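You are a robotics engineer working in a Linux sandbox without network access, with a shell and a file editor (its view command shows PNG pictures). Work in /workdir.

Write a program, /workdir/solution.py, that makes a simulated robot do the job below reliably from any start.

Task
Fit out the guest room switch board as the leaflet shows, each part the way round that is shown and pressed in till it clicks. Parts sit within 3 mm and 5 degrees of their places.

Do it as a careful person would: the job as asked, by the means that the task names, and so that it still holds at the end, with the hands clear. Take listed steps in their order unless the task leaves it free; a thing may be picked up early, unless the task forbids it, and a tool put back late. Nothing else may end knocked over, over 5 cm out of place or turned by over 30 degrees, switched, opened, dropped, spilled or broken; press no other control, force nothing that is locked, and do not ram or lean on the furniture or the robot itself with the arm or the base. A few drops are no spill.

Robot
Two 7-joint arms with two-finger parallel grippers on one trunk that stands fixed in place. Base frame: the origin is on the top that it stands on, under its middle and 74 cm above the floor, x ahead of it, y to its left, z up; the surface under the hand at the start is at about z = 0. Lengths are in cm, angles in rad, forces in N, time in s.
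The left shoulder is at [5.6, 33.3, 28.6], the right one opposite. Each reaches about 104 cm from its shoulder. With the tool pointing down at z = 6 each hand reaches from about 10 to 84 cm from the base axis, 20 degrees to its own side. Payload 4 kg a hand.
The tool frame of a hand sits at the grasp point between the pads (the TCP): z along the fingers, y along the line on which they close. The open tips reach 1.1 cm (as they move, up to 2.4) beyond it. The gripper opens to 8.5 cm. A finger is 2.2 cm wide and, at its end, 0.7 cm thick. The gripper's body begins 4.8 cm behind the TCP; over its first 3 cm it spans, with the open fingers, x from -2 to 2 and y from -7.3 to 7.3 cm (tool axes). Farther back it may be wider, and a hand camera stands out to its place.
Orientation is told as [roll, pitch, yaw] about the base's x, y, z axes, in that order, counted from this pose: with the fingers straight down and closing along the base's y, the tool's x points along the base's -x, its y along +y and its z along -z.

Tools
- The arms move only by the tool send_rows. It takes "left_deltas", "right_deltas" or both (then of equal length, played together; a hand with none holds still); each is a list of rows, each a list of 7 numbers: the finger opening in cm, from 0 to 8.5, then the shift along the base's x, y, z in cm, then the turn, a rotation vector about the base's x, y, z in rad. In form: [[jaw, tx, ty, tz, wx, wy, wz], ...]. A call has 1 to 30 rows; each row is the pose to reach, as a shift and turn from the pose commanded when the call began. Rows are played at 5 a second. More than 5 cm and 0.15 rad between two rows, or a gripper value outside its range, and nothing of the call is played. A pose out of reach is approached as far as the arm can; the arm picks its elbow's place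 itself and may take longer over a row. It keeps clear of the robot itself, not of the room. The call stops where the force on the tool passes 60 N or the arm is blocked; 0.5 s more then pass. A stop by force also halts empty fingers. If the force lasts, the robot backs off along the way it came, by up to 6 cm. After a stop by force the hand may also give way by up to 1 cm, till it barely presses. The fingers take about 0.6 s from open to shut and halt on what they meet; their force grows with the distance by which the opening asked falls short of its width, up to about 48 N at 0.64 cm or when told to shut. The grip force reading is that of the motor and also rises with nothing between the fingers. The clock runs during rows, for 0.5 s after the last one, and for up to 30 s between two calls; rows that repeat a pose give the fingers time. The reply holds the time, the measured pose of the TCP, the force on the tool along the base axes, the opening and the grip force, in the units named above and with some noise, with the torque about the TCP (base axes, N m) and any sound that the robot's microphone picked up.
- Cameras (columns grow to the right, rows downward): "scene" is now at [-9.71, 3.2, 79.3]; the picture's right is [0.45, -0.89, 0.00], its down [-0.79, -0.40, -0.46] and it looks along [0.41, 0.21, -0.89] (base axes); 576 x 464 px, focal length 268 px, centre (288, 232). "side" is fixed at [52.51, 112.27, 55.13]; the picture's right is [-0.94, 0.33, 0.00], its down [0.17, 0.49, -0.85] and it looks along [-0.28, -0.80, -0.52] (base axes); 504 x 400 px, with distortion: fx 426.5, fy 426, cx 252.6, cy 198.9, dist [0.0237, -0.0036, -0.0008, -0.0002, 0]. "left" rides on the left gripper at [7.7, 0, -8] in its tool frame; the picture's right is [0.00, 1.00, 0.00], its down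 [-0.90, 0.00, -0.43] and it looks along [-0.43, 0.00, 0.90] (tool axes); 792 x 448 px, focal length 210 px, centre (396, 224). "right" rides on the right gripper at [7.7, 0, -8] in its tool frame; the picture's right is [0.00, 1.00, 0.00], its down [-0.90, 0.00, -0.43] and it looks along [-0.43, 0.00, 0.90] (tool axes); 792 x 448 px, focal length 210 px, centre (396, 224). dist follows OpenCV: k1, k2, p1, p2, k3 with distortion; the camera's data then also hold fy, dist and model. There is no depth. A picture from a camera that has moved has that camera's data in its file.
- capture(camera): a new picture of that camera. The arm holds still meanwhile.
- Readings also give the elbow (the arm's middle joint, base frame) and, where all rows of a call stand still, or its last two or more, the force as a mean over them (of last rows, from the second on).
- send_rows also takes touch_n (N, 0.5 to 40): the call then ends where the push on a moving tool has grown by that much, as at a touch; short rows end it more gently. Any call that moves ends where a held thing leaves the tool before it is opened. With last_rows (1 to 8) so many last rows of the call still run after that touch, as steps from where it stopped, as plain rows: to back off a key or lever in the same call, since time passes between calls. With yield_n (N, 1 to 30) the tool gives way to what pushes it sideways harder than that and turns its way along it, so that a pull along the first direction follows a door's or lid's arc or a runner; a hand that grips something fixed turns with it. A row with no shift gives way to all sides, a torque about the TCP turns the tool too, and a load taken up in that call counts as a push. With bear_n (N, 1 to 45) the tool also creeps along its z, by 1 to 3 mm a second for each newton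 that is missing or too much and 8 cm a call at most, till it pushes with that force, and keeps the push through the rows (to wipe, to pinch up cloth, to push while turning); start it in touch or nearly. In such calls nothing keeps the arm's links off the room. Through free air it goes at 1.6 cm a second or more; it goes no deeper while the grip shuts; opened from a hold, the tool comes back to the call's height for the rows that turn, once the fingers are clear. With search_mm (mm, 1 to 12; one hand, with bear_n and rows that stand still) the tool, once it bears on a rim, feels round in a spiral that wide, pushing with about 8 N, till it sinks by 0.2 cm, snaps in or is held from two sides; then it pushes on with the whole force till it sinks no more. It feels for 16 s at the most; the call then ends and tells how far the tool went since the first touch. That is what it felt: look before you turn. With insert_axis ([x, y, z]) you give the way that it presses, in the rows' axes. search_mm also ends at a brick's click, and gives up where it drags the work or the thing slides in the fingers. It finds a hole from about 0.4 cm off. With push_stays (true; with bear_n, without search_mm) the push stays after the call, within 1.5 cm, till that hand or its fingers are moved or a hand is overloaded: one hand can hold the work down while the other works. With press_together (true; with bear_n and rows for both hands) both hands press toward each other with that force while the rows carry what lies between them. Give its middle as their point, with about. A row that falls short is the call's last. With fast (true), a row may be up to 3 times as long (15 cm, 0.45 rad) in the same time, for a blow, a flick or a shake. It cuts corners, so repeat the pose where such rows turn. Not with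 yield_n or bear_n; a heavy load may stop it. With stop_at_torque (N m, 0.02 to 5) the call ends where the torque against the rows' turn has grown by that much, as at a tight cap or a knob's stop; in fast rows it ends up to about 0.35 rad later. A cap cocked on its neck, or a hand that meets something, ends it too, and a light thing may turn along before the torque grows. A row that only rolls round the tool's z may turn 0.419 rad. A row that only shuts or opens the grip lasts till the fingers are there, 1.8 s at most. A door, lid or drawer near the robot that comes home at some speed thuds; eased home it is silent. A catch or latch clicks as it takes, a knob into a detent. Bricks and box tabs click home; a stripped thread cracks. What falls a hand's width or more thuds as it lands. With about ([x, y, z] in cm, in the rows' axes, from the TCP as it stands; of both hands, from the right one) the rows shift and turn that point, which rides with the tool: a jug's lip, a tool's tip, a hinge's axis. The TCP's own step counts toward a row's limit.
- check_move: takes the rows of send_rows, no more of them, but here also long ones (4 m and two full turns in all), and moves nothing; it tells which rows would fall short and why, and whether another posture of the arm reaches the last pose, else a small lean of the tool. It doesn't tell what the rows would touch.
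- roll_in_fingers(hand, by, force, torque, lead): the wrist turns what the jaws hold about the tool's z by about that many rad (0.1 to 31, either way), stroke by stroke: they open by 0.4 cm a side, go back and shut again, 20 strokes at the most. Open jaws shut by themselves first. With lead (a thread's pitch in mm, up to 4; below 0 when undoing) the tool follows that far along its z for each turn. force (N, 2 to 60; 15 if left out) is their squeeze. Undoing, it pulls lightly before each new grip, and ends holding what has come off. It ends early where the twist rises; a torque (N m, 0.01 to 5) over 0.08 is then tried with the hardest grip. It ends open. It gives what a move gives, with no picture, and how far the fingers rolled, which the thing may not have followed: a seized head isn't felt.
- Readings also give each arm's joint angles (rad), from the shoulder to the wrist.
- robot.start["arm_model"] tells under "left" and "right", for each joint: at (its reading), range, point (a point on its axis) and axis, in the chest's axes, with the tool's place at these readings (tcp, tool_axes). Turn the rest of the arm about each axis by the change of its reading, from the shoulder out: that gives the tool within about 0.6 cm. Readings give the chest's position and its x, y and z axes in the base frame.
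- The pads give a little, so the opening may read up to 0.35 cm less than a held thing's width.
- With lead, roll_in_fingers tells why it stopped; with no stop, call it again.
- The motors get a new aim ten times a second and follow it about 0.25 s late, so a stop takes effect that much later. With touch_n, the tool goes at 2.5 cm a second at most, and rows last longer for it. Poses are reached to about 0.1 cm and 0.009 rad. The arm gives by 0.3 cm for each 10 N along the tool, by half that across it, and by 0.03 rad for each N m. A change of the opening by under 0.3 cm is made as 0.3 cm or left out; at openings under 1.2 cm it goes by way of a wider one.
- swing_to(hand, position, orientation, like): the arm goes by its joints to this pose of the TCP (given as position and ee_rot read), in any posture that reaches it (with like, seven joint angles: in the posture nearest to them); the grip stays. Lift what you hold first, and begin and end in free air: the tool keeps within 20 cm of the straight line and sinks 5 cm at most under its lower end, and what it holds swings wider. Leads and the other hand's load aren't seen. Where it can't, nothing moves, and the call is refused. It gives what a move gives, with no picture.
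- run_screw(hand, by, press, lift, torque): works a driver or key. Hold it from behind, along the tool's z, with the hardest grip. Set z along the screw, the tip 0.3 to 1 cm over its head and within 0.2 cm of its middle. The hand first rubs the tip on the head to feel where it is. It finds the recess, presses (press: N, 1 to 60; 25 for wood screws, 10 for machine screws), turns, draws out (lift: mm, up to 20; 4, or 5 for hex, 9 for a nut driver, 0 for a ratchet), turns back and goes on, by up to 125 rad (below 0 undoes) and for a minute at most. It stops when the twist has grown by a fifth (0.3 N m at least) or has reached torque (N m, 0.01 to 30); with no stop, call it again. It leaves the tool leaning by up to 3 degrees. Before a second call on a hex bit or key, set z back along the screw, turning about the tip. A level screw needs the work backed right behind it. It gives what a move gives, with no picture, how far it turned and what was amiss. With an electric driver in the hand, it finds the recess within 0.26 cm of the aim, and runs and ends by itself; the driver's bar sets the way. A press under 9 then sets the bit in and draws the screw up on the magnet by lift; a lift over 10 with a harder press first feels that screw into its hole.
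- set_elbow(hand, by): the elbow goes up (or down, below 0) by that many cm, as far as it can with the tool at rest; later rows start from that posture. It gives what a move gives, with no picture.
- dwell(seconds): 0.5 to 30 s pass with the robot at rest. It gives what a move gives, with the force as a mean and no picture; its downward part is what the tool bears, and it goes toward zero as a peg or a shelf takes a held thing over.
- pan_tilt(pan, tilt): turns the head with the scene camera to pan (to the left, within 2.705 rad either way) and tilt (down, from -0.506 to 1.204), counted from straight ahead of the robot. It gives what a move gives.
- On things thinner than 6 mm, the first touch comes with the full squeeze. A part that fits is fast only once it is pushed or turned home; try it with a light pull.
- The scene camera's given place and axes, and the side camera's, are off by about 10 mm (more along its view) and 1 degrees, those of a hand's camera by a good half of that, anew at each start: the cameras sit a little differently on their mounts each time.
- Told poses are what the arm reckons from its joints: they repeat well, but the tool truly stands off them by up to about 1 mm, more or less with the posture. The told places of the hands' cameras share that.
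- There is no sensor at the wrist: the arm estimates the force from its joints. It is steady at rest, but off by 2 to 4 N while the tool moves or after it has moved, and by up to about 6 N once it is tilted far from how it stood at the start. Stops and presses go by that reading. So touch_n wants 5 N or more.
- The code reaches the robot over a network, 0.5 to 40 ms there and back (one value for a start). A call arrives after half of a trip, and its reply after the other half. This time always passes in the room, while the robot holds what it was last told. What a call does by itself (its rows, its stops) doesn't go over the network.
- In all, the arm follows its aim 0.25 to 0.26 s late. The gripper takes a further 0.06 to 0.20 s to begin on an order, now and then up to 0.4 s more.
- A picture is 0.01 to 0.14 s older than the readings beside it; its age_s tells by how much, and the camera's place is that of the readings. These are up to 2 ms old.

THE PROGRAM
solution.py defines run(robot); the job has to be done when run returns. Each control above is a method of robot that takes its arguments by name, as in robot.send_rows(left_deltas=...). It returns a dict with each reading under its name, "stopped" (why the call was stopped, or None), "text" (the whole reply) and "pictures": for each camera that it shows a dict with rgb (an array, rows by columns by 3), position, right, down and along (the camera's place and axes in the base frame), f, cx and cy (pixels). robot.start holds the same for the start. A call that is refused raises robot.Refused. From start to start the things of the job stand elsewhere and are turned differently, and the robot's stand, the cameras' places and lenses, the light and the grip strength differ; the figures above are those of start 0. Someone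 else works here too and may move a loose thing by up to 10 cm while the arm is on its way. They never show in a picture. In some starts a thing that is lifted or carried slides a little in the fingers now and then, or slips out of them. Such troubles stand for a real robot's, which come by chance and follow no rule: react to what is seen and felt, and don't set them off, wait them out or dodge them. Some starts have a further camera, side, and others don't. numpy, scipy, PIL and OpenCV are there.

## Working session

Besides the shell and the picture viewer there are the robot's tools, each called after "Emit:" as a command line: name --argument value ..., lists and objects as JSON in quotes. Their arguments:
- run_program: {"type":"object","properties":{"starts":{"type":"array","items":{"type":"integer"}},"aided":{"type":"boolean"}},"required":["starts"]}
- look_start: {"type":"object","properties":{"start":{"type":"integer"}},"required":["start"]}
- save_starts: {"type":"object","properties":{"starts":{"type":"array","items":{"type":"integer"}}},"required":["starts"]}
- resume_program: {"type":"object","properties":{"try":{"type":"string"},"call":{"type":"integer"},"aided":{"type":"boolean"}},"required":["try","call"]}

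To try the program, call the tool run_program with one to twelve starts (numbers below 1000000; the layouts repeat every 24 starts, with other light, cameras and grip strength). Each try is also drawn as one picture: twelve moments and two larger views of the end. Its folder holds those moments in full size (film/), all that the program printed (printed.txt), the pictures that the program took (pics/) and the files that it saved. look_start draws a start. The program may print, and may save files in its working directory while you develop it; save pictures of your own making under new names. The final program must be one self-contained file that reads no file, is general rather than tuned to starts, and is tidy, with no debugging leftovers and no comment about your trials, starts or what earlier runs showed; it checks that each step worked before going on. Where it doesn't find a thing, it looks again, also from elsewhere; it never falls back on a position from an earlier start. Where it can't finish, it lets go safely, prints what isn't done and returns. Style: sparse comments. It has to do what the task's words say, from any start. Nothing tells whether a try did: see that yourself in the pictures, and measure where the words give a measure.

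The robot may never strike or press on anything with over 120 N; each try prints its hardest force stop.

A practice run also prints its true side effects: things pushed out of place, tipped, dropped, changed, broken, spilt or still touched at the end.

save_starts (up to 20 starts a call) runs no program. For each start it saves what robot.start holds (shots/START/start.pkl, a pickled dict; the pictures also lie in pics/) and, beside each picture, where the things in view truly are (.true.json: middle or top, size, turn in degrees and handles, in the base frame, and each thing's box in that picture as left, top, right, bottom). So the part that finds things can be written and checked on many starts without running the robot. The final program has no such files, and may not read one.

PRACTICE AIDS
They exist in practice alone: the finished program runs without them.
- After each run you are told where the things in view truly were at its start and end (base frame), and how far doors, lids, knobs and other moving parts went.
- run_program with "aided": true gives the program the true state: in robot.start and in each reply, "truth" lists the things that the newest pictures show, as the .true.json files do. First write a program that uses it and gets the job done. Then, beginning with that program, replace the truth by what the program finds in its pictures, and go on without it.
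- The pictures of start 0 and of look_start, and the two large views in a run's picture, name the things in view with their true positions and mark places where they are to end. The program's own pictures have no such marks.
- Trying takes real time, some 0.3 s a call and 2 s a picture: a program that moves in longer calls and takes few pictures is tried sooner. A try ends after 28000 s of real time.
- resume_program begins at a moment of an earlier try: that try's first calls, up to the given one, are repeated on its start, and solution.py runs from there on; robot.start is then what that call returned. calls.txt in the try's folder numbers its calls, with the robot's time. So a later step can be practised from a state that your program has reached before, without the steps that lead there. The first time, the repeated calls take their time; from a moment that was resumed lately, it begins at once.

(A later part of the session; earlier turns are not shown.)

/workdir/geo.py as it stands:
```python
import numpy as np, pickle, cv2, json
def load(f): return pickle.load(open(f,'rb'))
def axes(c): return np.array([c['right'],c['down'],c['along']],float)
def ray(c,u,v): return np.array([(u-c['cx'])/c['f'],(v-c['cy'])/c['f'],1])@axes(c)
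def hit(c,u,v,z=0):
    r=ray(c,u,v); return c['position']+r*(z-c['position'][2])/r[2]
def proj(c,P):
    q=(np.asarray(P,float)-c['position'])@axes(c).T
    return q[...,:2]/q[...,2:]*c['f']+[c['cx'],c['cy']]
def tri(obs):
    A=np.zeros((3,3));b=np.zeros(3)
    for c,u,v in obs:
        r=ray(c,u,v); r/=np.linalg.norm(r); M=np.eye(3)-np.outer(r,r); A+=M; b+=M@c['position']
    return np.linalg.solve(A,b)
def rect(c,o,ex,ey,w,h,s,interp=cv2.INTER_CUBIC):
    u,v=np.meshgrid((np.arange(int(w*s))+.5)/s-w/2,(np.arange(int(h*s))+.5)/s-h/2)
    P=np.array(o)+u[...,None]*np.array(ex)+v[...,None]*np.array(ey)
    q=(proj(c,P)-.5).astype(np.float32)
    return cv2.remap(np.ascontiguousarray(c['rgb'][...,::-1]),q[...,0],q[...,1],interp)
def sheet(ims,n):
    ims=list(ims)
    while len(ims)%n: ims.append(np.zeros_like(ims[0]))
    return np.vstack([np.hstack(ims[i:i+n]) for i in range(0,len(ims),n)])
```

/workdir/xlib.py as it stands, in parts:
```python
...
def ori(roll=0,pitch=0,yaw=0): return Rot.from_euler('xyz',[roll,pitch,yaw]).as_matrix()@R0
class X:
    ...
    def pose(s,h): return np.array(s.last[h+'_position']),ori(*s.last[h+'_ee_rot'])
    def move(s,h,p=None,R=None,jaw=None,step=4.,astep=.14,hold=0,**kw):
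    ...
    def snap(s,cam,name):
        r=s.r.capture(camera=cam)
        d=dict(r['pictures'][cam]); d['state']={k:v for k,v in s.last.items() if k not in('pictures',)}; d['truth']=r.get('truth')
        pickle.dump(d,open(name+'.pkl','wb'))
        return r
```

View /workdir/v/a.png

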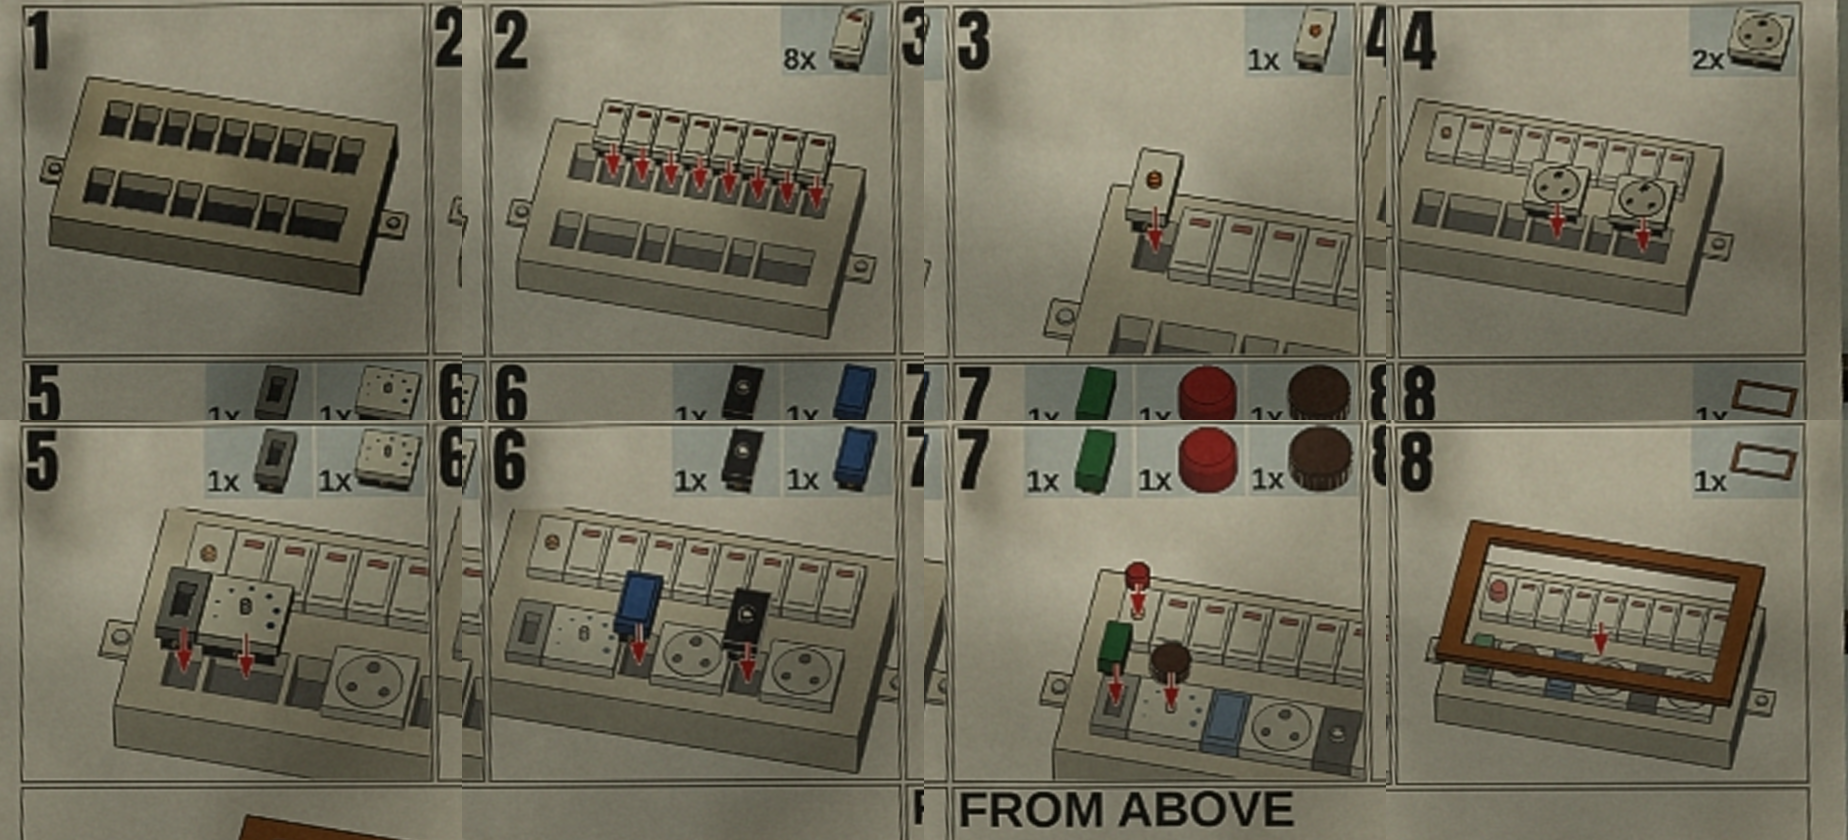

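View /workdir/v/b.png

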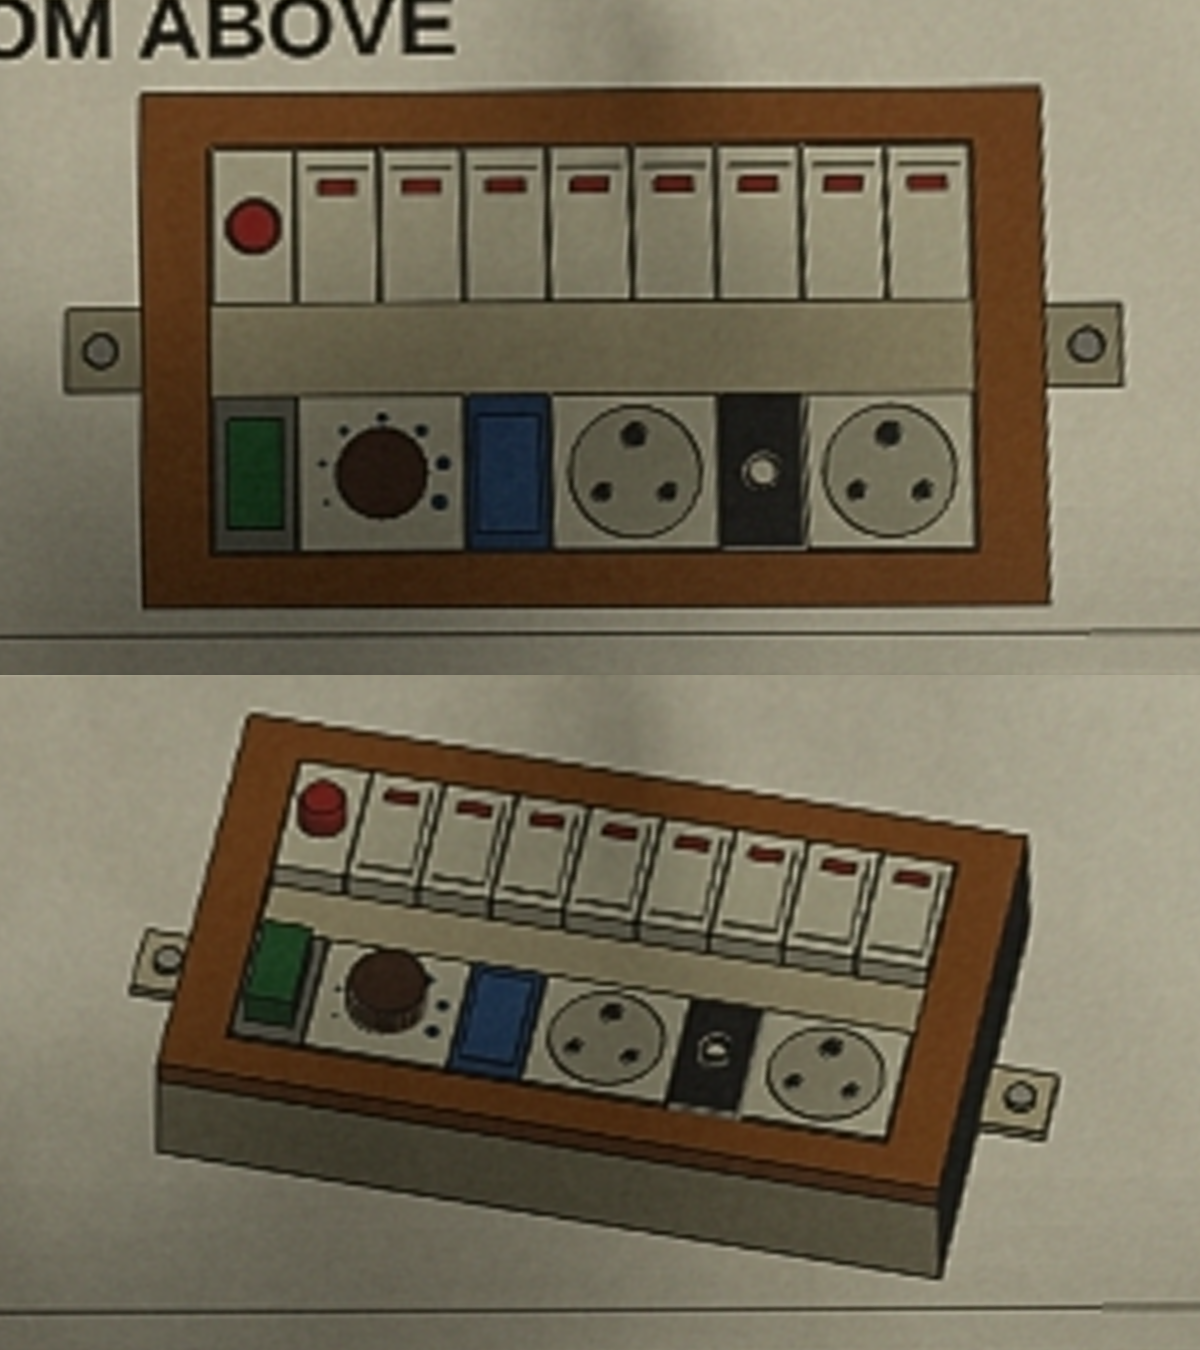

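```bash
cd /workdir
python3 -c "
from geo import *
from scipy.spatial.transform import Rotation as Rot
np.set_printoptions(precision=3,suppress=True)
d=load('shots/0/start.pkl')
for h in('left','right'):
    m=d['arm_model'][h]; R=np.eye(3); t=np.zeros(3)
    for i in range(7):
        p=np.array(m['point'][i]);a=np.array(m['axis'][i]); print(R@p+t,R@a)
        Q=Rot.from_rotvec(-a*m['at'][i]).as_matrix(); t=t+R@(p-Q@p); R=R@Q
    print(R@m['tcp']+t,'\n',R@np.array(m['tool_axes']).T)
"
cat > x1.py <<'E'
import time
def run(robot):
    x=X(robot)
    def sh(r,h='left'): print(r['time'],r[h+'_position'],r[h+'_ee_rot'],r[h+'_joint angles'],r[h+'_ft_force'],r['stopped'])
    def tr(f,**k):
        t=time.time()
        try:
            r=getattr(robot,f)(**k); print(f,k,'->',round(time.time()-t,2))
            if 'time' in r: x.last=r; sh(r); print([l for l in r['text'].split('\n') if not l.startswith(('left_','right_','chest','head','time'))])
            else: print(r)
        except robot.Refused as e: print(f,k,'REFUSED',e)
    r=x.move('right',[35,-25,32])
    r=x.move('left',[38,45,20]); sh(r)
    tr('check_move',left_deltas=[[8,-20,-5,-15,0,0,0]])
    tr('check_move',left_deltas=[[8,0,0,0,0,0,1.5],[8,0,0,0,0,0,3]])
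    tr('check_move',left_deltas=[[8,0,0,0,0,0,-1.5],[8,0,0,0,0,0,-3]])
    tr('check_move',left_deltas=[[8,-22,-5,-17,0,.7,0]])
    tr('check_move',left_deltas=[[8,0,0,-25,0,0,0]])
    for i in range(6):
        r=robot.send_rows(left_deltas=[[8.5,.02,0,0,0,0,0]]); sh(r)
    for i in range(6):
        r=robot.send_rows(left_deltas=[[8.5,0,-.03,0,0,0,0]]); sh(r)
    for i in range(3):
        r=robot.send_rows(left_deltas=[[8.5,0,0,0,0,0,0]]*3); sh(r)
    for i in range(4):
        r=robot.send_rows(left_deltas=[[8.5,0,0,-.5,0,0,0]]); sh(r)
    tr('swing_to',hand='left',position=[38,45,20],orientation=[0,0,0],like=[-.35,.1,0,2,0,1,-2.8])
    tr('swing_to',hand='left',position=[38,45,20],orientation=[0,0,2],like=[-.35,.1,0,2,0,1,1.5])
    tr('swing_to',hand='left',position=[30,65,8],orientation=[0,0,3],like=[-.9,.1,0,2,0,1,1.])
    tr('swing_to',hand='left',position=[33,20,7],orientation=[0,0,3],like=[.4,.1,0,2,0,1,0.])
    tr('swing_to',hand='left',position=[33,20,5.5],orientation=[0,0,3],like=[.4,.1,0,2,0,1,0.])
    tr('swing_to',hand='left',position=[33,20,9],orientation=[0,0,3],like=[.4,.1,0,2,0,1,0.])
    tr('set_elbow',hand='left',by=-5)
    for a in (3,2,-2,-1):
        tr('swing_to',hand='left',position=[33,20,12],orientation=[0,0,a])
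        c=robot.capture(camera='left')['pictures']['left']; p,R=x.pose('left'); print(c['position']-p-R@[7.7,0,-8])
E
cat xlib.py x1.py > solution.py
```

```text
[  6.    33.   -12.83] [ 0.  0. -1.]
[ 6.003 33.534  0.   ] [-0.  1.  0.]
[ 6.    34.169 21.038] [ 0. -0.  1.]
[ 6.003 33.539 42.079] [-0.  1. -0.]
[ 6.004 32.902 62.917] [-0. -0.  1.]
[ 6.004 32.879 73.518] [-0.  1.  0.]
[ 6.013 32.866 90.258] [0. 0. 1.]
[  6.022  32.867 104.468] 
 [[-1.  0.  0.]
 [-0. -1.  0.]
 [ 0.  0.  1.]]
[  6.   -33.   -12.83] [0. 0. 1.]
[  5.996 -33.534   0.   ] [-0.  1.  0.]
[  5.995 -34.172  21.045] [ 0. -0. -1.]
[  5.997 -33.536  42.086] [-0.  1.  0.]
[  6.005 -32.899  62.924] [-0.  0. -1.]
[  6.006 -32.885  73.523] [ 0.  1. -0.]
[  6.007 -32.864  90.263] [-0. -0. -1.]
[  6.009 -32.868 104.473] 
 [[-1.  0.  0.]
 [-0. -1.  0.]
 [ 0.  0.  1.]]
```

Emit:
run_program --starts '[0]' --aided true

```text
start 0: the program ran to its end; ended at 60 s after 41 calls; force stops 0; side effects: none; picture: runs/005_start0/film.png
truly, at the start (base frame, cm): neon indicator middle [53.8, 54.8, 1.2], turned 61.0 degrees; rocker switch middle [24.0, 60.7, 1.4], turned -168.0 degrees; rocker switch middle [15.0, 39.7, 1.4], turned 124.0 degrees; rocker switch middle [30.1, 60.8, 1.4], turned -7.0 degrees; rocker switch middle [14.4, 26.9, 1.4], turned -19.0 degrees; rocker switch middle [33.6, 49.5, 1.4], turned -22.0 degrees; rocker switch middle [34.0, 55.5, 1.4], turned 94.0 degrees; rocker switch middle [50.1, 66.8, 1.4], turned 111.0 degrees; rocker switch middle [21.7, 43.4, 1.4], turned 152.0 degrees; grey fuse holder middle [44.2, 20.0, 1.4], turned 101.0 degrees; fan regulator middle [11.8, 16.8, 1.8], turned -156.0 degrees; blue chime switch middle [14.8, 48.9, 1.4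], turned -150.0 degrees; three-pin outlet middle [40.5, 48.0, 1.4], turned 16.0 degrees; black aerial outlet middle [24.0, 74.8, 1.4], turned -124.0 degrees; three-pin outlet middle [41.0, 39.7, 1.4], turned 18.0 degrees; brown fan knob middle [19.2, 3.5, 0.7], turned 99.0 degrees
truly, at the end (base frame, cm): neon indicator middle [53.8, 54.8, 1.2], turned 61.0 degrees; rocker switch middle [24.0, 60.7, 1.4], turned -168.0 degrees; rocker switch middle [15.0, 39.7, 1.4], turned 124.0 degrees; rocker switch middle [30.1, 60.8, 1.4], turned -7.0 degrees; rocker switch middle [14.4, 26.9, 1.4], turned -19.0 degrees; rocker switch middle [33.6, 49.5, 1.4], turned -22.0 degrees; rocker switch middle [34.0, 55.5, 1.4], turned 94.0 degrees; rocker switch middle [50.1, 66.8, 1.4], turned 111.0 degrees; rocker switch middle [21.7, 43.4, 1.4], turned 152.0 degrees; grey fuse holder middle [44.2, 20.0, 1.4], turned 101.0 degrees; fan regulator middle [11.8, 16.8, 1.8], turned -156.0 degrees; blue chime switch middle [14.8, 48.9, 1.4], turned -150.0 degrees; three-pin outlet middle [40.5, 48.0, 1.4], turned 16.0 degrees; black aerial outlet middle [24.0, 74.8, 1.4], turned -124.0 degrees; three-pin outlet middle [41.0, 39.7, 1.4], turned 18.0 degrees; brown fan knob middle [19.2, 3.5, 0.7], turned 99.0 degrees
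.0, -0.002, -0.002] [-0.288, 0.209, 0.089, 1.998, -0.024, 0.934, -2.751] [0.2, 1.9, -1.5] None
[]
swing_to {'hand': 'left', 'position': [38, 45, 20], 'orientation': [0, 0, 2], 'like': [-0.35, 0.1, 0, 2, 0, 1, 1.5]} -> 6.31
34.9 [37.98, 44.99, 19.95] [-0.002, 0.002, 2.002] [-0.4, 0.215, -0.042, 1.997, 0.01, 0.929, 1.492] [1.6, -0.7, 0.3] None
[]
swing_to {'hand': 'left', 'position': [30, 65, 8], 'orientation': [0, 0, 3], 'like': [-0.9, 0.1, 0, 2, 0, 1, 1.0]} -> 1.24
37.0 [29.98, 65.0, 7.93] [0.003, 0.0, 3.002] [-0.922, 0.546, 0.014, 1.977, -0.014, 0.621, 1.084] [2.0, 0.9, 2.7] None
[]
swing_to {'hand': 'left', 'position': [33, 20, 7], 'orientation': [0, 0, 3], 'like': [0.4, 0.1, 0, 2, 0, 1, 0.0]} -> 2.65
42.0 [32.97, 20.0, 6.98] [0.002, -0.005, 2.997] [0.761, 0.449, 0.415, 2.313, -0.417, 0.452, 0.143] [1.8, 1.9, 1.7] None
[]
swing_to {'hand': 'left', 'position': [33, 20, 5.5], 'orientation': [0, 0, 3], 'like': [0.4, 0.1, 0, 2, 0, 1, 0.0]} -> 0.68
43.0 [33.05, 19.98, 5.51] [0.002, -0.005, 2.997] [0.763, 0.496, 0.422, 2.325, -0.518, 0.412, 0.241] [0.3, -0.2, 2.3] None
[]
swing_to {'hand': 'left', 'position': [33, 20, 9], 'orientation': [0, 0, 3], 'like': [0.4, 0.1, 0, 2, 0, 1, 0.0]} -> 0.7
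44.2 [32.99, 20.02, 8.99] [0.002, -0.005, 2.997] [0.799, 0.393, 0.459, 2.293, -0.353, 0.524, 0.082] [1.1, -1.7, -0.5] None
[]
set_elbow {'hand': 'left', 'by': -5} -> 1.11
46.4 [32.96, 20.01, 8.99] [0.0, -0.005, 2.997] [1.283, 0.618, 1.192, 2.309, -0.862, 0.791, 0.668] [1.2, -0.5, -0.2] None
[]
swing_to {'hand': 'left', 'position': [33, 20, 12], 'orientation': [0, 0, 3]} -> 0.61
47.5 [33.04, 20.02, 11.99] [0.003, -0.002, 2.997] [1.347, 0.531, 1.251, 2.272, -0.716, 0.827, 0.534] [1.4, 1.0, -0.5] None
[]
[-0.02892391 -0.09195835  0.00545199]
swing_to {'hand': 'left', 'position': [33, 20, 12], 'orientation': [0, 0, 2]} -> 1.52
50.4 [32.96, 20.02, 12.0] [0.0, -0.002, 1.998] [0.789, 0.302, 0.422, 2.258, -0.211, 0.618, 0.935] [0.4, 0.0, -0.2] None
[]
[ 0.00305608 -0.08746714  0.01541599]
swing_to {'hand': 'left', 'position': [33, 20, 12], 'orientation': [0, 0, -2]} -> 3.06
56.6 [33.05, 20.01, 11.97] [-0.002, 0.0, -1.997] [1.204, 0.412, 0.993, 2.269, -0.538, 0.714, -0.974] [0.1, -0.9, -0.3] None
[]
[-0.03788014 -0.09455699  0.010016  ]
swing_to {'hand': 'left', 'position': [33, 20, 12], 'orientation': [0, 0, -1]} -> 1.76
59.5 [32.94, 20.01, 12.02] [-0.002, 0.002, -1.0] [1.358, 0.536, 1.265, 2.274, -0.719, 0.834, -1.747] [1.5, 0.4, 0.6] None
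[]
[ 0.00821109 -0.09449496 -0.00536799]
```

```bash
cd /workdir; cat runs/005*/printed.txt | cut -c1-700
```

```text
5.4 [37.89, 45.07, 20.04] [0.0, -0.002, -0.002] [-0.353, 0.211, 0.016, 1.998, -0.003, 0.932, -2.772] [0.2, -0.1, -0.5] None
check_move {'left_deltas': [[8, -20, -5, -15, 0, 0, 0]]} -> 0.28
{'stopped': None, 'text': 'left hand would fall short: row 1 (row 1: joint 4, 7 at its end (1 is at the shoulder); short by 8.2 cm and 0.0 rad; no clear posture reaches the last pose from here; it does with the tool turned by [-0.524, 0.0, 0.0] rad about the base axes)', 'left hand would fall short': 'row 1 (row 1: joint 4, 7 at its end (1 is at the shoulder); short by 8.2 cm and 0.0 rad; no clear posture reaches the last pose from here; it does with the tool turned by [-0.524, 0.0, 0.0] rad about the base axes)', 'truth': [{'name': 'neon indicator', 'centre': [53.8, 54.8, 1.2], 'size': [2.4, 4.5, 3.4], 'yaw': 61.0, 'tilt': 82, 'foot_top_z': [-0.3, 2.6]}, {'name': 'rocker switch', 'centre': 
check_move {'left_deltas': [[8, 0, 0, 0, 0, 0, 1.5], [8, 0, 0, 0, 0, 0, 3]]} -> 0.22
{'stopped': None, 'text': 'left hand would fall short: row 2 (row 2: joint 6, 7 at its end (1 is at the shoulder); short by 0.1 cm and 1.274 rad; another posture of the arm reaches the last pose)', 'left hand would fall short': 'row 2 (row 2: joint 6, 7 at its end (1 is at the shoulder); short by 0.1 cm and 1.274 rad; another posture of the arm reaches the last pose)', 'truth': [{'name': 'neon indicator', 'centre': [53.8, 54.8, 1.2], 'size': [2.4, 4.5, 3.4], 'yaw': 61.0, 'tilt': 82, 'foot_top_z': [-0.3, 2.6]}, {'name': 'rocker switch', 'centre': [24.0, 60.7, 1.4], 'size': [2.4, 4.5, 2.8], 'yaw': -168.0, 'tilt': 0, 'foot_top_z': [0.0, 2.8]}, {'name': 'rocker switch', 'centre': [15.0, 39.7, 1.
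check_move {'left_deltas': [[8, 0, 0, 0, 0, 0, -1.5], [8, 0, 0, 0, 0, 0, -3]]} -> 0.08
{'stopped': None, 'text': 'every row is in reach', 'every row is in reach': '', 'truth': [{'name': 'neon indicator', 'centre': [53.8, 54.8, 1.2], 'size': [2.4, 4.5, 3.4], 'yaw': 61.0, 'tilt': 82, 'foot_top_z': [-0.3, 2.6]}, {'name': 'rocker switch', 'centre': [24.0, 60.7, 1.4], 'size': [2.4, 4.5, 2.8], 'yaw': -168.0, 'tilt': 0, 'foot_top_z': [0.0, 2.8]}, {'name': 'rocker switch', 'centre': [15.0, 39.7, 1.4], 'size': [2.4, 4.5, 2.8], 'yaw': 124.0, 'tilt': 0, 'foot_top_z': [0.0, 2.8]}, {'name': 'rocker switch', 'centre': [30.1, 60.8, 1.4], 'size': [2.4, 4.5, 2.8], 'yaw': -7.0, 'tilt': 0, 'foot_top_z': [0.0, 2.8]}, {'name': 'rocker switch', 'centre': [14.4, 26.9, 1.4], 'size': [2.4, 4.5, 2.8], 
check_move {'left_deltas': [[8, -22, -5, -17, 0, 0.7, 0]]} -> 0.06
{'stopped': None, 'text': 'every row is in reach', 'every row is in reach': '', 'truth': [{'name': 'neon indicator', 'centre': [53.8, 54.8, 1.2], 'size': [2.4, 4.5, 3.4], 'yaw': 61.0, 'tilt': 82, 'foot_top_z': [-0.3, 2.6]}, {'name': 'rocker switch', 'centre': [24.0, 60.7, 1.4], 'size': [2.4, 4.5, 2.8], 'yaw': -168.0, 'tilt': 0, 'foot_top_z': [0.0, 2.8]}, {'name': 'rocker switch', 'centre': [15.0, 39.7, 1.4], 'size': [2.4, 4.5, 2.8], 'yaw': 124.0, 'tilt': 0, 'foot_top_z': [0.0, 2.8]}, {'name': 'rocker switch', 'centre': [30.1, 60.8, 1.4], 'size': [2.4, 4.5, 2.8], 'yaw': -7.0, 'tilt': 0, 'foot_top_z': [0.0, 2.8]}, {'name': 'rocker switch', 'centre': [14.4, 26.9, 1.4], 'size': [2.4, 4.5, 2.8], 
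check_move {'left_deltas': [[8, 0, 0, -25, 0, 0, 0]]} -> 0.06
{'stopped': None, 'text': 'every row is in reach', 'every row is in reach': '', 'truth': [{'name': 'neon indicator', 'centre': [53.8, 54.8, 1.2], 'size': [2.4, 4.5, 3.4], 'yaw': 61.0, 'tilt': 82, 'foot_top_z': [-0.3, 2.6]}, {'name': 'rocker switch', 'centre': [24.0, 60.7, 1.4], 'size': [2.4, 4.5, 2.8], 'yaw': -168.0, 'tilt': 0, 'foot_top_z': [0.0, 2.8]}, {'name': 'rocker switch', 'centre': [15.0, 39.7, 1.4], 'size': [2.4, 4.5, 2.8], 'yaw': 124.0, 'tilt': 0, 'foot_top_z': [0.0, 2.8]}, {'name': 'rocker switch', 'centre': [30.1, 60.8, 1.4], 'size': [2.4, 4.5, 2.8], 'yaw': -7.0, 'tilt': 0, 'foot_top_z': [0.0, 2.8]}, {'name': 'rocker switch', 'centre': [14.4, 26.9, 1.4], 'size': [2.4, 4.5, 2.8], 
6.9 [37.94, 44.99, 20.03] [0.0, 0.0, -0.002] [-0.349, 0.211, 0.016, 1.997, -0.003, 0.932, -2.773] [-0.9, 0.6, 0.4] None
7.6 [37.97, 45.05, 20.02] [0.0, 0.0, -0.002] [-0.351, 0.213, 0.016, 1.997, -0.003, 0.932, -2.772] [-0.5, 0.5, 0.6] None
8.3 [37.96, 45.05, 20.02] [0.0, 0.0, -0.002] [-0.351, 0.213, 0.016, 1.997, -0.003, 0.932, -2.772] [-0.6, 0.5, 0.4] None
9.0 [38.06, 45.0, 20.02] [0.0, 0.0, -0.002] [-0.349, 0.215, 0.016, 1.993, -0.003, 0.934, -2.773] [-0.6, -0.1, -0.2] None
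9.8 [38.03, 45.03, 20.04] [0.0, 0.0, -0.002] [-0.351, 0.213, 0.016, 1.995, -0.003, 0.934, -2.773] [-0.4, -0.2, -0.3] None
10.5 [38.03, 45.03, 20.04] [0.0, 0.0, -0.002] [-0.351, 0.213, 0.016, 1.995, -0.003, 0.934, -2.773] [-0.3, -0.3, -0.3] None
11.2 [38.03, 45.03, 20.04] [0.0, 0.0, -0.002] [-0.351, 0.213, 0.016, 1.995, -0.003, 0.934, -2.773] [-0.2, -0.2, -0.2] None
11.9 [38.12, 44.93, 20.05] [0.0, 0.0, -0.002] [-0.347, 0.215, 0.016, 1.993, -0.003, 0.934, -2.775] [0.1, -0.1, -0.3] None
12.6 [38.11, 44.94, 20.04] [0.0, 0.0, -0.002] [-0.347, 0.215, 0.016, 1.993, -0.003, 0.934, -2.775] [0.0, -0.1, -0.1] None
13.3 [38.11, 44.94, 20.05] [0.0, 0.0, -0.002] [-0.347, 0.215, 0.016, 1.993, -0.003, 0.934, -2.775] [-0.1, -0.1, -0.1] None
14.0 [38.13, 44.85, 20.03] [0.0, 0.0, -0.002] [-0.346, 0.215, 0.014, 1.993, -0.003, 0.934, -2.779] [-0.7, 0.4, 0.0] None
14.8 [38.13, 44.86, 20.02] [0.0, 0.0, -0.002] [-0.346, 0.215, 0.014, 1.993, -0.003, 0.934, -2.779] [-0.7, 0.4, 0.0] None
15.9 [38.13, 44.86, 20.02] [0.0, 0.0, -0.002] [-0.346, 0.215, 0.014, 1.993, -0.003, 0.934, -2.779] [-0.7, 0.4, 0.0] None
17.0 [38.13, 44.86, 20.02] [0.0, 0.0, -0.002] [-0.346, 0.215, 0.014, 1.993, -0.003, 0.934, -2.779] [-0.7, 0.4, 0.0] None
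18.1 [38.13, 44.86, 20.02] [0.0, 0.0, -0.002] [-0.346, 0.215, 0.014, 1.993, -0.003, 0.934, -2.779] [-0.8, 0.5, -0.1] None
18.8 [38.05, 44.85, 19.5] [0.0, 0.0, -0.002] [-0.344, 0.222, 0.016, 2.005, -0.003, 0.915, -2.779] [-0.3, 0.1, 0.9] None
19.5 [38.11, 44.84, 19.03] [0.0, 0.0, -0.002] [-0.344, 0.23, 0.016, 2.014, -0.005, 0.897, -2.779] [-0.2, 0.1, 0.9] None
20.2 [38.13, 44.86, 18.49] [0.0, -0.002, -0.002] [-0.344, 0.239, 0.017, 2.023, -0.005, 0.88, -2.777] [1.1, 0.1, 1.8] None
20.9 [38.06, 44.83, 18.02] [0.0, 0.0, -0.002] [-0.342, 0.246, 0.017, 2.032, -0.005, 0.866, -2.777] [0.1, 0.6, 2.6] None
swing_to {'hand': 'left', 'position': [38, 45, 20], 'orientation': [0, 0, 0], 'like': [-0.35, 0.1, 0, 2, 0, 1, -2.8]} -> 0.8
21.9 [38.0, 45.02, 20.08] [0.0, -0.002, -0.002] [-0.288, 0.209, 0.089, 1.998, -0.024, 0.934, -2.751] [0.2, 1.9, -1.5] None
[]
swing_to {'hand': 'left', 'position': [38, 45, 20], 'orientation': [0, 0, 2], 'like': [-0.35, 0.1, 0, 2, 0, 1, 1.5]} -> 6.31
34.9 [37.98, 44.99, 19.95] [-0.002, 0.002, 2.002] [-0.4, 0.215, -0.042, 1.997, 0.01, 0.929, 1.492] [1.6, -0.7, 0.3] None
[]
swing_to {'hand': 'left', 'position': [30, 65, 8], 'orientation': [0, 0, 3], 'like': [-0.9, 0.1, 0, 2, 0, 1, 1.0]} -> 1.24
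37.0 [29.98, 65.0, 7.93] [0.003, 0.0, 3.002] [-0.922, 0.546, 0.014, 1.977, -0.014, 0.621, 1.084] [2.0, 0.9, 2.7] None
[]
swing_to {'hand': 'left', 'position': [33, 20, 7], 'orientation': [0, 0, 3], 'like': [0.4, 0.1, 0, 2, 0, 1, 0.0]} -> 2.65
42.0 [32.97, 20.0, 6.98] [0.002, -0.005, 2.997] [0.761, 0.449, 0.415, 2.313, -0.417, 0.452, 0.143] [1.8, 1.9, 1.7] None
[]
swing_to {'hand': 'left', 'position': [33, 20, 5.5], 'orientation': [0, 0, 3], 'like': [0.4, 0.1, 0, 2, 0, 1, 0.0]} -> 0.68
43.0 [33.05, 19.98, 5.51] [0.002, -0.005, 2.997] [0.763, 0.496, 0.422, 2.325, -0.518, 0.412, 0.241] [0.3, -0.2, 2.3] None
[]
swing_to {'hand': 'left', 'position': [33, 20, 9], 'orientation': [0, 0, 3], 'like': [0.4, 0.1, 0, 2, 0, 1, 0.0]} -> 0.7
44.2 [32.99, 20.02, 8.99] [0.002, -0.005, 2.997] [0.799, 0.393, 0.459, 2.293, -0.353, 0.524, 0.082] [1.1, -1.7, -0.5] None
[]
set_elbow {'hand': 'left', 'by': -5} -> 1.11
46.4 [32.96, 20.01, 8.99] [0.0, -0.005, 2.997] [1.283, 0.618, 1.192, 2.309, -0.862, 0.791, 0.668] [1.2, -0.5, -0.2] None
[]
swing_to {'hand': 'left', 'position': [33, 20, 12], 'orientation': [0, 0, 3]} -> 0.61
47.5 [33.04, 20.02, 11.99] [0.003, -0.002, 2.997] [1.347, 0.531, 1.251, 2.272, -0.716, 0.827, 0.534] [1.4, 1.0, -0.5] None
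[]
[-0.02892391 -0.09195835  0.00545199]
swing_to {'hand': 'left', 'position': [33, 20, 12], 'orientation': [0, 0, 2]} -> 1.52
50.4 [32.96, 20.02, 12.0] [0.0, -0.002, 1.998] [0.789, 0.302, 0.422, 2.258, -0.211, 0.618, 0.935] [0.4, 0.0, -0.2] None
[]
[ 0.00305608 -0.08746714  0.01541599]
swing_to {'hand': 'left', 'position': [33, 20, 12], 'orientation': [0, 0, -2]} -> 3.06
56.6 [33.05, 20.01, 11.97] [-0.002, 0.0, -1.997] [1.204, 0.412, 0.993, 2.269, -0.538, 0.714, -0.974] [0.1, -0.9, -0.3] None
[]
[-0.03788014 -0.09455699  0.010016  ]
swing_to {'hand': 'left', 'position': [33, 20, 12], 'orientation': [0, 0, -1]} -> 1.76
59.5 [32.94, 20.01, 12.02] [-0.002, 0.002, -1.0] [1.358, 0.536, 1.265, 2.274, -0.719, 0.834, -1.747] [1.5, 0.4, 0.6] None
[]
[ 0.00821109 -0.09449496 -0.00536799]
```

```bash
cd /workdir
cat > x1.py <<'E'
def run(robot):
    x=X(robot)
    def sw(h,p,o):
        try: x.last=robot.swing_to(hand=h,position=[float(v) for v in p],orientation=[float(v) for v in o]); return True
        except robot.Refused as e: print('REF',np.round(p),np.round(o,1),str(e)[:150]); return False
    def view(h,name,t,yaw,z,pitch=0,ahead=3):
        p=np.array([t[0]+ahead*np.cos(yaw),t[1]+ahead*np.sin(yaw),z])
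        if sw(h,p,[0,pitch,yaw]): x.snap(h,name)
    for k,(yaw,z,pt,ah) in enumerate([(0,8,0,5),(1.57,12,0,5),(3.1,8,0,5),(-1.57,14,0,5),(.8,12,-.5,0),(0,22,.3,5)]):
        view('right',f'board_r{k}',(30,21),yaw,z,pt,ah)
    view('right','step0',(30,21),0,8,0,5)
    for k in range(1,9):
        x.last=robot.send_rows(right_deltas=[[8.5,.03,0,0,0,0,0]]*2); x.snap('right',f'step{k}')
    x.move('right',[36,10,12])
    for name,t in dict(carrier=(39,5.5),knob=(19.2,3.5),lens=(45,10),reg=(11.8,16.8)).items():
        for k,yaw in enumerate((.5,2.07,-2.6,-1.07) if name!='reg' else (2.0,2.8,-2.7)):
            view('right',f'{name}_r{k}',t,yaw,6 if name=='reg' else 4.5,-.6,0)
    for k,yaw in enumerate((.3,1.9,-2.8)):
        view('right',f'frame_r{k}',(28,-10),yaw,8,-.3,0)
    x.move('right',[35,-25,32])
    for k,(yaw,z,pt,ah) in enumerate([(0,8,0,5),(1.3,12,0,5),(2.6,14,0,2),(-1.57,14,0,5),(-2.5,12,-.5,0),(0,22,.3,5)]):
        view('left',f'board_l{k}',(32,21),yaw,z,pt,ah)
    for name,t,y0 in (('fuse',(44.2,20),101),('out',(41,44),17),('rocker',(32,59),0),('aerial',(24,74.8),-124),('neon',(53.8,54.8),61)):
        for k in range(4):
            view('left',f'{name}_l{k}',t,(np.radians(y0+90*k+15)+np.pi)%(2*np.pi)-np.pi,5.5,-.55,0)
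    for k,yaw in enumerate((-2.6,-2,-1.2)):
        view('left',f'chime_l{k}',(14.8,48.9),yaw,6,-.6,0)
    sw('left',[38,23,12],[0,0,0])
    x.move('left',[55,24,14],ori(0,-.3,0))
    for k,j in enumerate((8.5,6,4.5,3,1.5,0)):
        x.move('left',jaw=j,hold=4); x.snap('left',f'jaw_l{k}')
E
cat xlib.py x1.py > solution.py
```

```text
(no output)
```

Emit:
run_program --starts '[0]' --aided true

```text
start 0: the program ran to its end; ended at 261 s after 138 calls; force stops 5, the hardest at 80 N; side effects: none; picture: runs/006_start0/film.png
truly, at the start (base frame, cm): neon indicator middle [53.8, 54.8, 1.2], turned 61.0 degrees; rocker switch middle [24.0, 60.7, 1.4], turned -168.0 degrees; rocker switch middle [15.0, 39.7, 1.4], turned 124.0 degrees; rocker switch middle [30.1, 60.8, 1.4], turned -7.0 degrees; rocker switch middle [14.4, 26.9, 1.4], turned -19.0 degrees; rocker switch middle [33.6, 49.5, 1.4], turned -22.0 degrees; rocker switch middle [34.0, 55.5, 1.4], turned 94.0 degrees; rocker switch middle [50.1, 66.8, 1.4], turned 111.0 degrees; rocker switch middle [21.7, 43.4, 1.4], turned 152.0 degrees; grey fuse holder middle [44.2, 20.0, 1.4], turned 101.0 degrees; fan regulator middle [11.8, 16.8, 1.8], turned -156.0 degrees; blue chime switch middle [14.8, 48.9, 1.4], turned -150.0 degrees; three-pin outlet middle [40.5, 48.0, 1.4], turned 16.0 degrees; black aerial outlet middle [24.0, 74.8, 1.4], turned -124.0 degrees; three-pin outlet middle [41.0, 39.7, 1.4], turned 18.0 degrees; brown fan knob middle [19.2, 3.5, 0.7], turned 99.0 degrees
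truly, at the end (base frame, cm): neon indicator middle [53.8, 54.8, 1.2], turned 61.0 degrees; rocker switch middle [24.0, 60.7, 1.4], turned -168.0 degrees; rocker switch middle [15.0, 39.7, 1.4], turned 124.0 degrees; rocker switch middle [28.4, 63.3, 1.4], turned -27.0 degrees; rocker switch middle [14.4, 26.9, 1.4], turned -19.0 degrees; rocker switch middle [31.8, 62.6, 1.2], turned -146.0 degrees; rocker switch middle [36.1, 61.3, 1.2], turned 36.0 degrees; rocker switch middle [51.1, 70.5, 1.1], turned 90.0 degrees; rocker switch middle [21.4, 43.3, 1.4], turned 154.0 degrees; grey fuse holder middle [44.2, 20.0, 1.4], turned 100.0 degrees; fan regulator middle [11.8, 16.8, 1.8], turned -156.0 degrees; blue chime switch middle [14.8, 48.9, 1.4], turned -150.0 degrees; three-pin outlet middle [30.1, 53.1, 1.4], turned -70.0 degrees; black aerial outlet middle [23.2, 74.5, 1.4], turned -108.0 degrees; three-pin outlet middle [41.0, 37.7, 1.4], turned 30.0 degrees; brown fan knob middle [19.0, 2.3, 0.7], turned 90.0 degrees
REF [45. 10.  4.] [ 0.  -0.6 -2.6] it found no way there; nothing moved
REF [41. 44.  6.] [ 0.  -0.6  0.6] it found no way there; nothing moved
```

View /workdir/runs/006_start0/film.png

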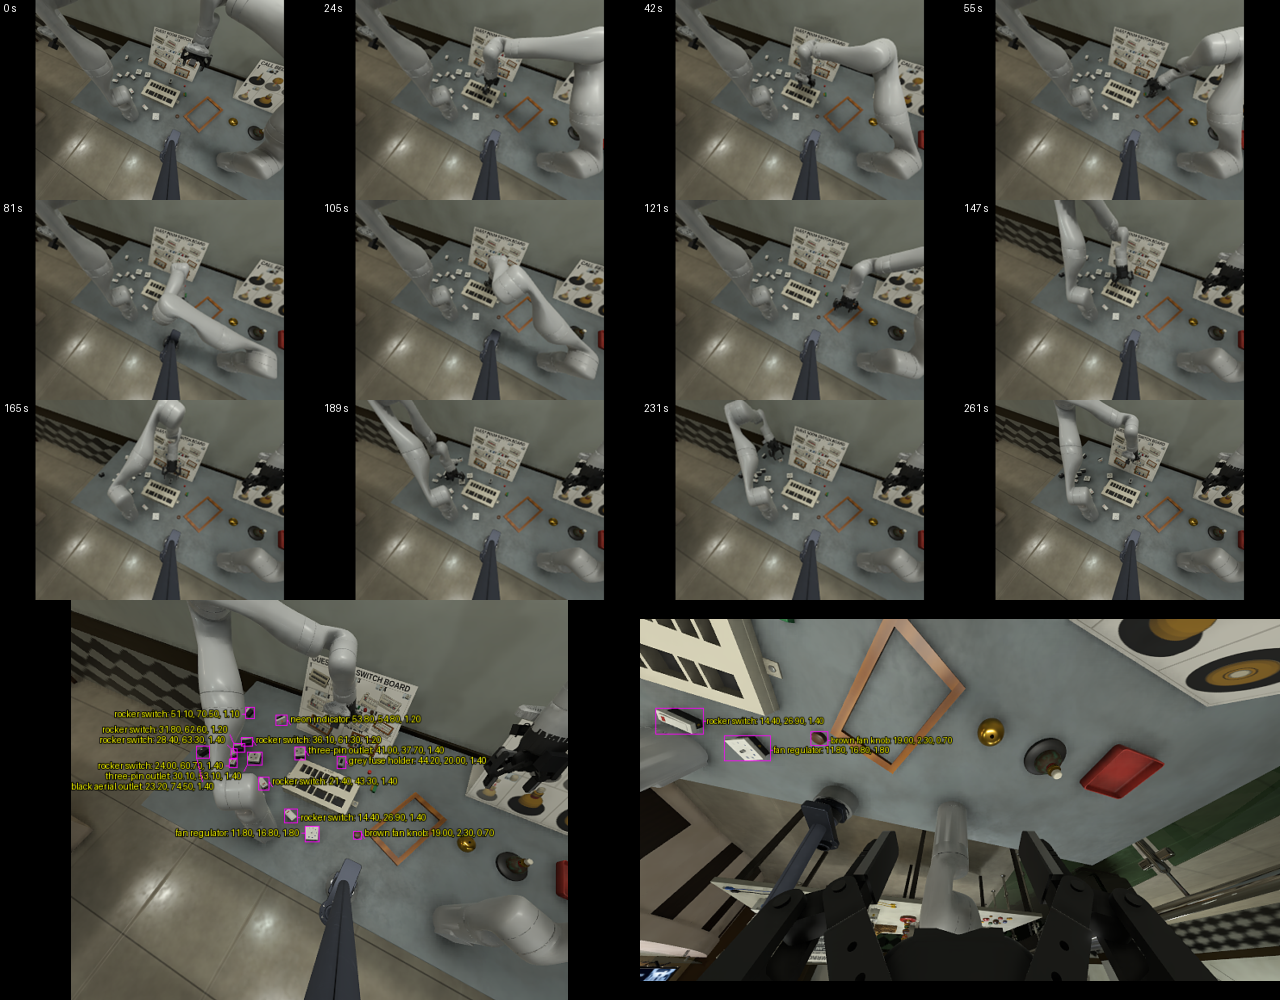

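```bash
cd /workdir; python3 -c "
from geo import *
import glob,os
T=dict(carrier=(39,5.5,.6),knob=(19.2,3.5,.7),lens=(45,10,.4),reg=(11.8,16.8,1.8),fuse=(44.2,20,1.4),out=(41,39.7,1.4),rocker=(24,60.7,1.4),aerial=(24,74.8,1.4),neon=(53.8,54.8,1.2),chime=(14.8,48.9,1.4))
ims=[]
for f in sorted(glob.glob('runs/006_start0/*.pkl'),key=os.path.getmtime):
    c=load(f); n=os.path.basename(f)[:-4]
    if c['state']['stopped']: print(n,c['state']['stopped'],c['state']['left_position'],c['state']['right_position'],c['state']['time'])
    k=n.split('_')[0]
    if k in T:
        t=np.array(T[k]); a=t-c['position']; a/=np.linalg.norm(a); r=np.cross(a,[0,0,1]); r/=np.linalg.norm(r); w=5.5 if k in('knob','lens','carrier') else 8
        im=rect(c,t,r,np.cross(a,r),w,w,256.1/w); im=(255*(im/255.)**.7).astype(np.uint8); cv2.putText(im,n,(3,15),0,.5,(0,255,255)); ims.append(im)
cv2.imwrite('v/a.png',sheet(ims,7))
"
```

```text
carrier_r3 stopped (right hand): the arm was blocked (hand on something outside); the commanded pose is now the measured one [17.15, 66.21, 34.06] [34.11, 2.81, 4.06] 67.5
knob_r0 stopped (right hand): the arm was blocked; the commanded pose is now the measured one [17.14, 66.22, 34.06] [33.89, 3.07, 2.68] 69.8
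knob_r1 stopped (right hand): the force on the tool passed its limit at 68 N (the readings are from after the stop); the commanded pose is now the measured one [17.1, 66.25, 34.05] [32.58, 3.1, 1.66] 72.0
knob_r3 stopped (right hand): the arm was blocked (hand on something outside); the commanded pose is now the measured one [17.1, 66.25, 34.04] [19.6, 9.14, 1.99] 84.6
lens_r0 stopped (right hand): the arm was blocked (hand on something outside); the commanded pose is now the measured one [17.12, 66.24, 34.04] [24.04, 5.78, 0.7] 88.2
lens_r1 stopped (right hand): the force on the tool passed its limit at 75 N (the readings are from after the stop); the commanded pose is now the measured one [17.12, 66.24, 34.05] [24.63, 6.45, 1.2] 89.8
reg_r0 stopped (right hand): the force on the tool passed its limit at 60 N (the readings are from after the stop); the commanded pose is now the measured one [17.06, 66.24, 34.04] [38.66, 14.4, 1.94] 98.4
reg_r1 stopped (right hand): the arm was blocked (hand on something outside); the commanded pose is now the measured one [17.05, 66.24, 34.03] [41.1, 15.47, 1.99] 101.6
reg_r2 stopped (right hand): the arm was blocked (hand on something outside); the commanded pose is now the measured one [17.03, 66.25, 34.02] [42.72, 17.65, 2.38] 104.5
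board_l1 stopped (left hand): the force on the tool passed its limit at 72 N (the readings are from after the stop); the commanded pose is now the measured one [28.43, 24.97, 5.74] [35.03, -25.0, 32.03] 132.8
fuse_l3 stopped (left hand): the arm was blocked (hand on something outside); the commanded pose is now the measured one [35.24, 18.0, 4.03] [35.03, -24.99, 32.03] 172.8
out_l1 stopped (left hand): the arm was blocked (hand on something outside); the commanded pose is now the measured one [35.41, 18.29, 4.91] [35.05, -24.96, 32.05] 175.0
rocker_l1 stopped (left hand): the force on the tool passed its limit at 80 N (the readings are from after the stop); the commanded pose is now the measured one [32.5, 44.04, 2.97] [35.04, -24.99, 32.04] 188.7
```

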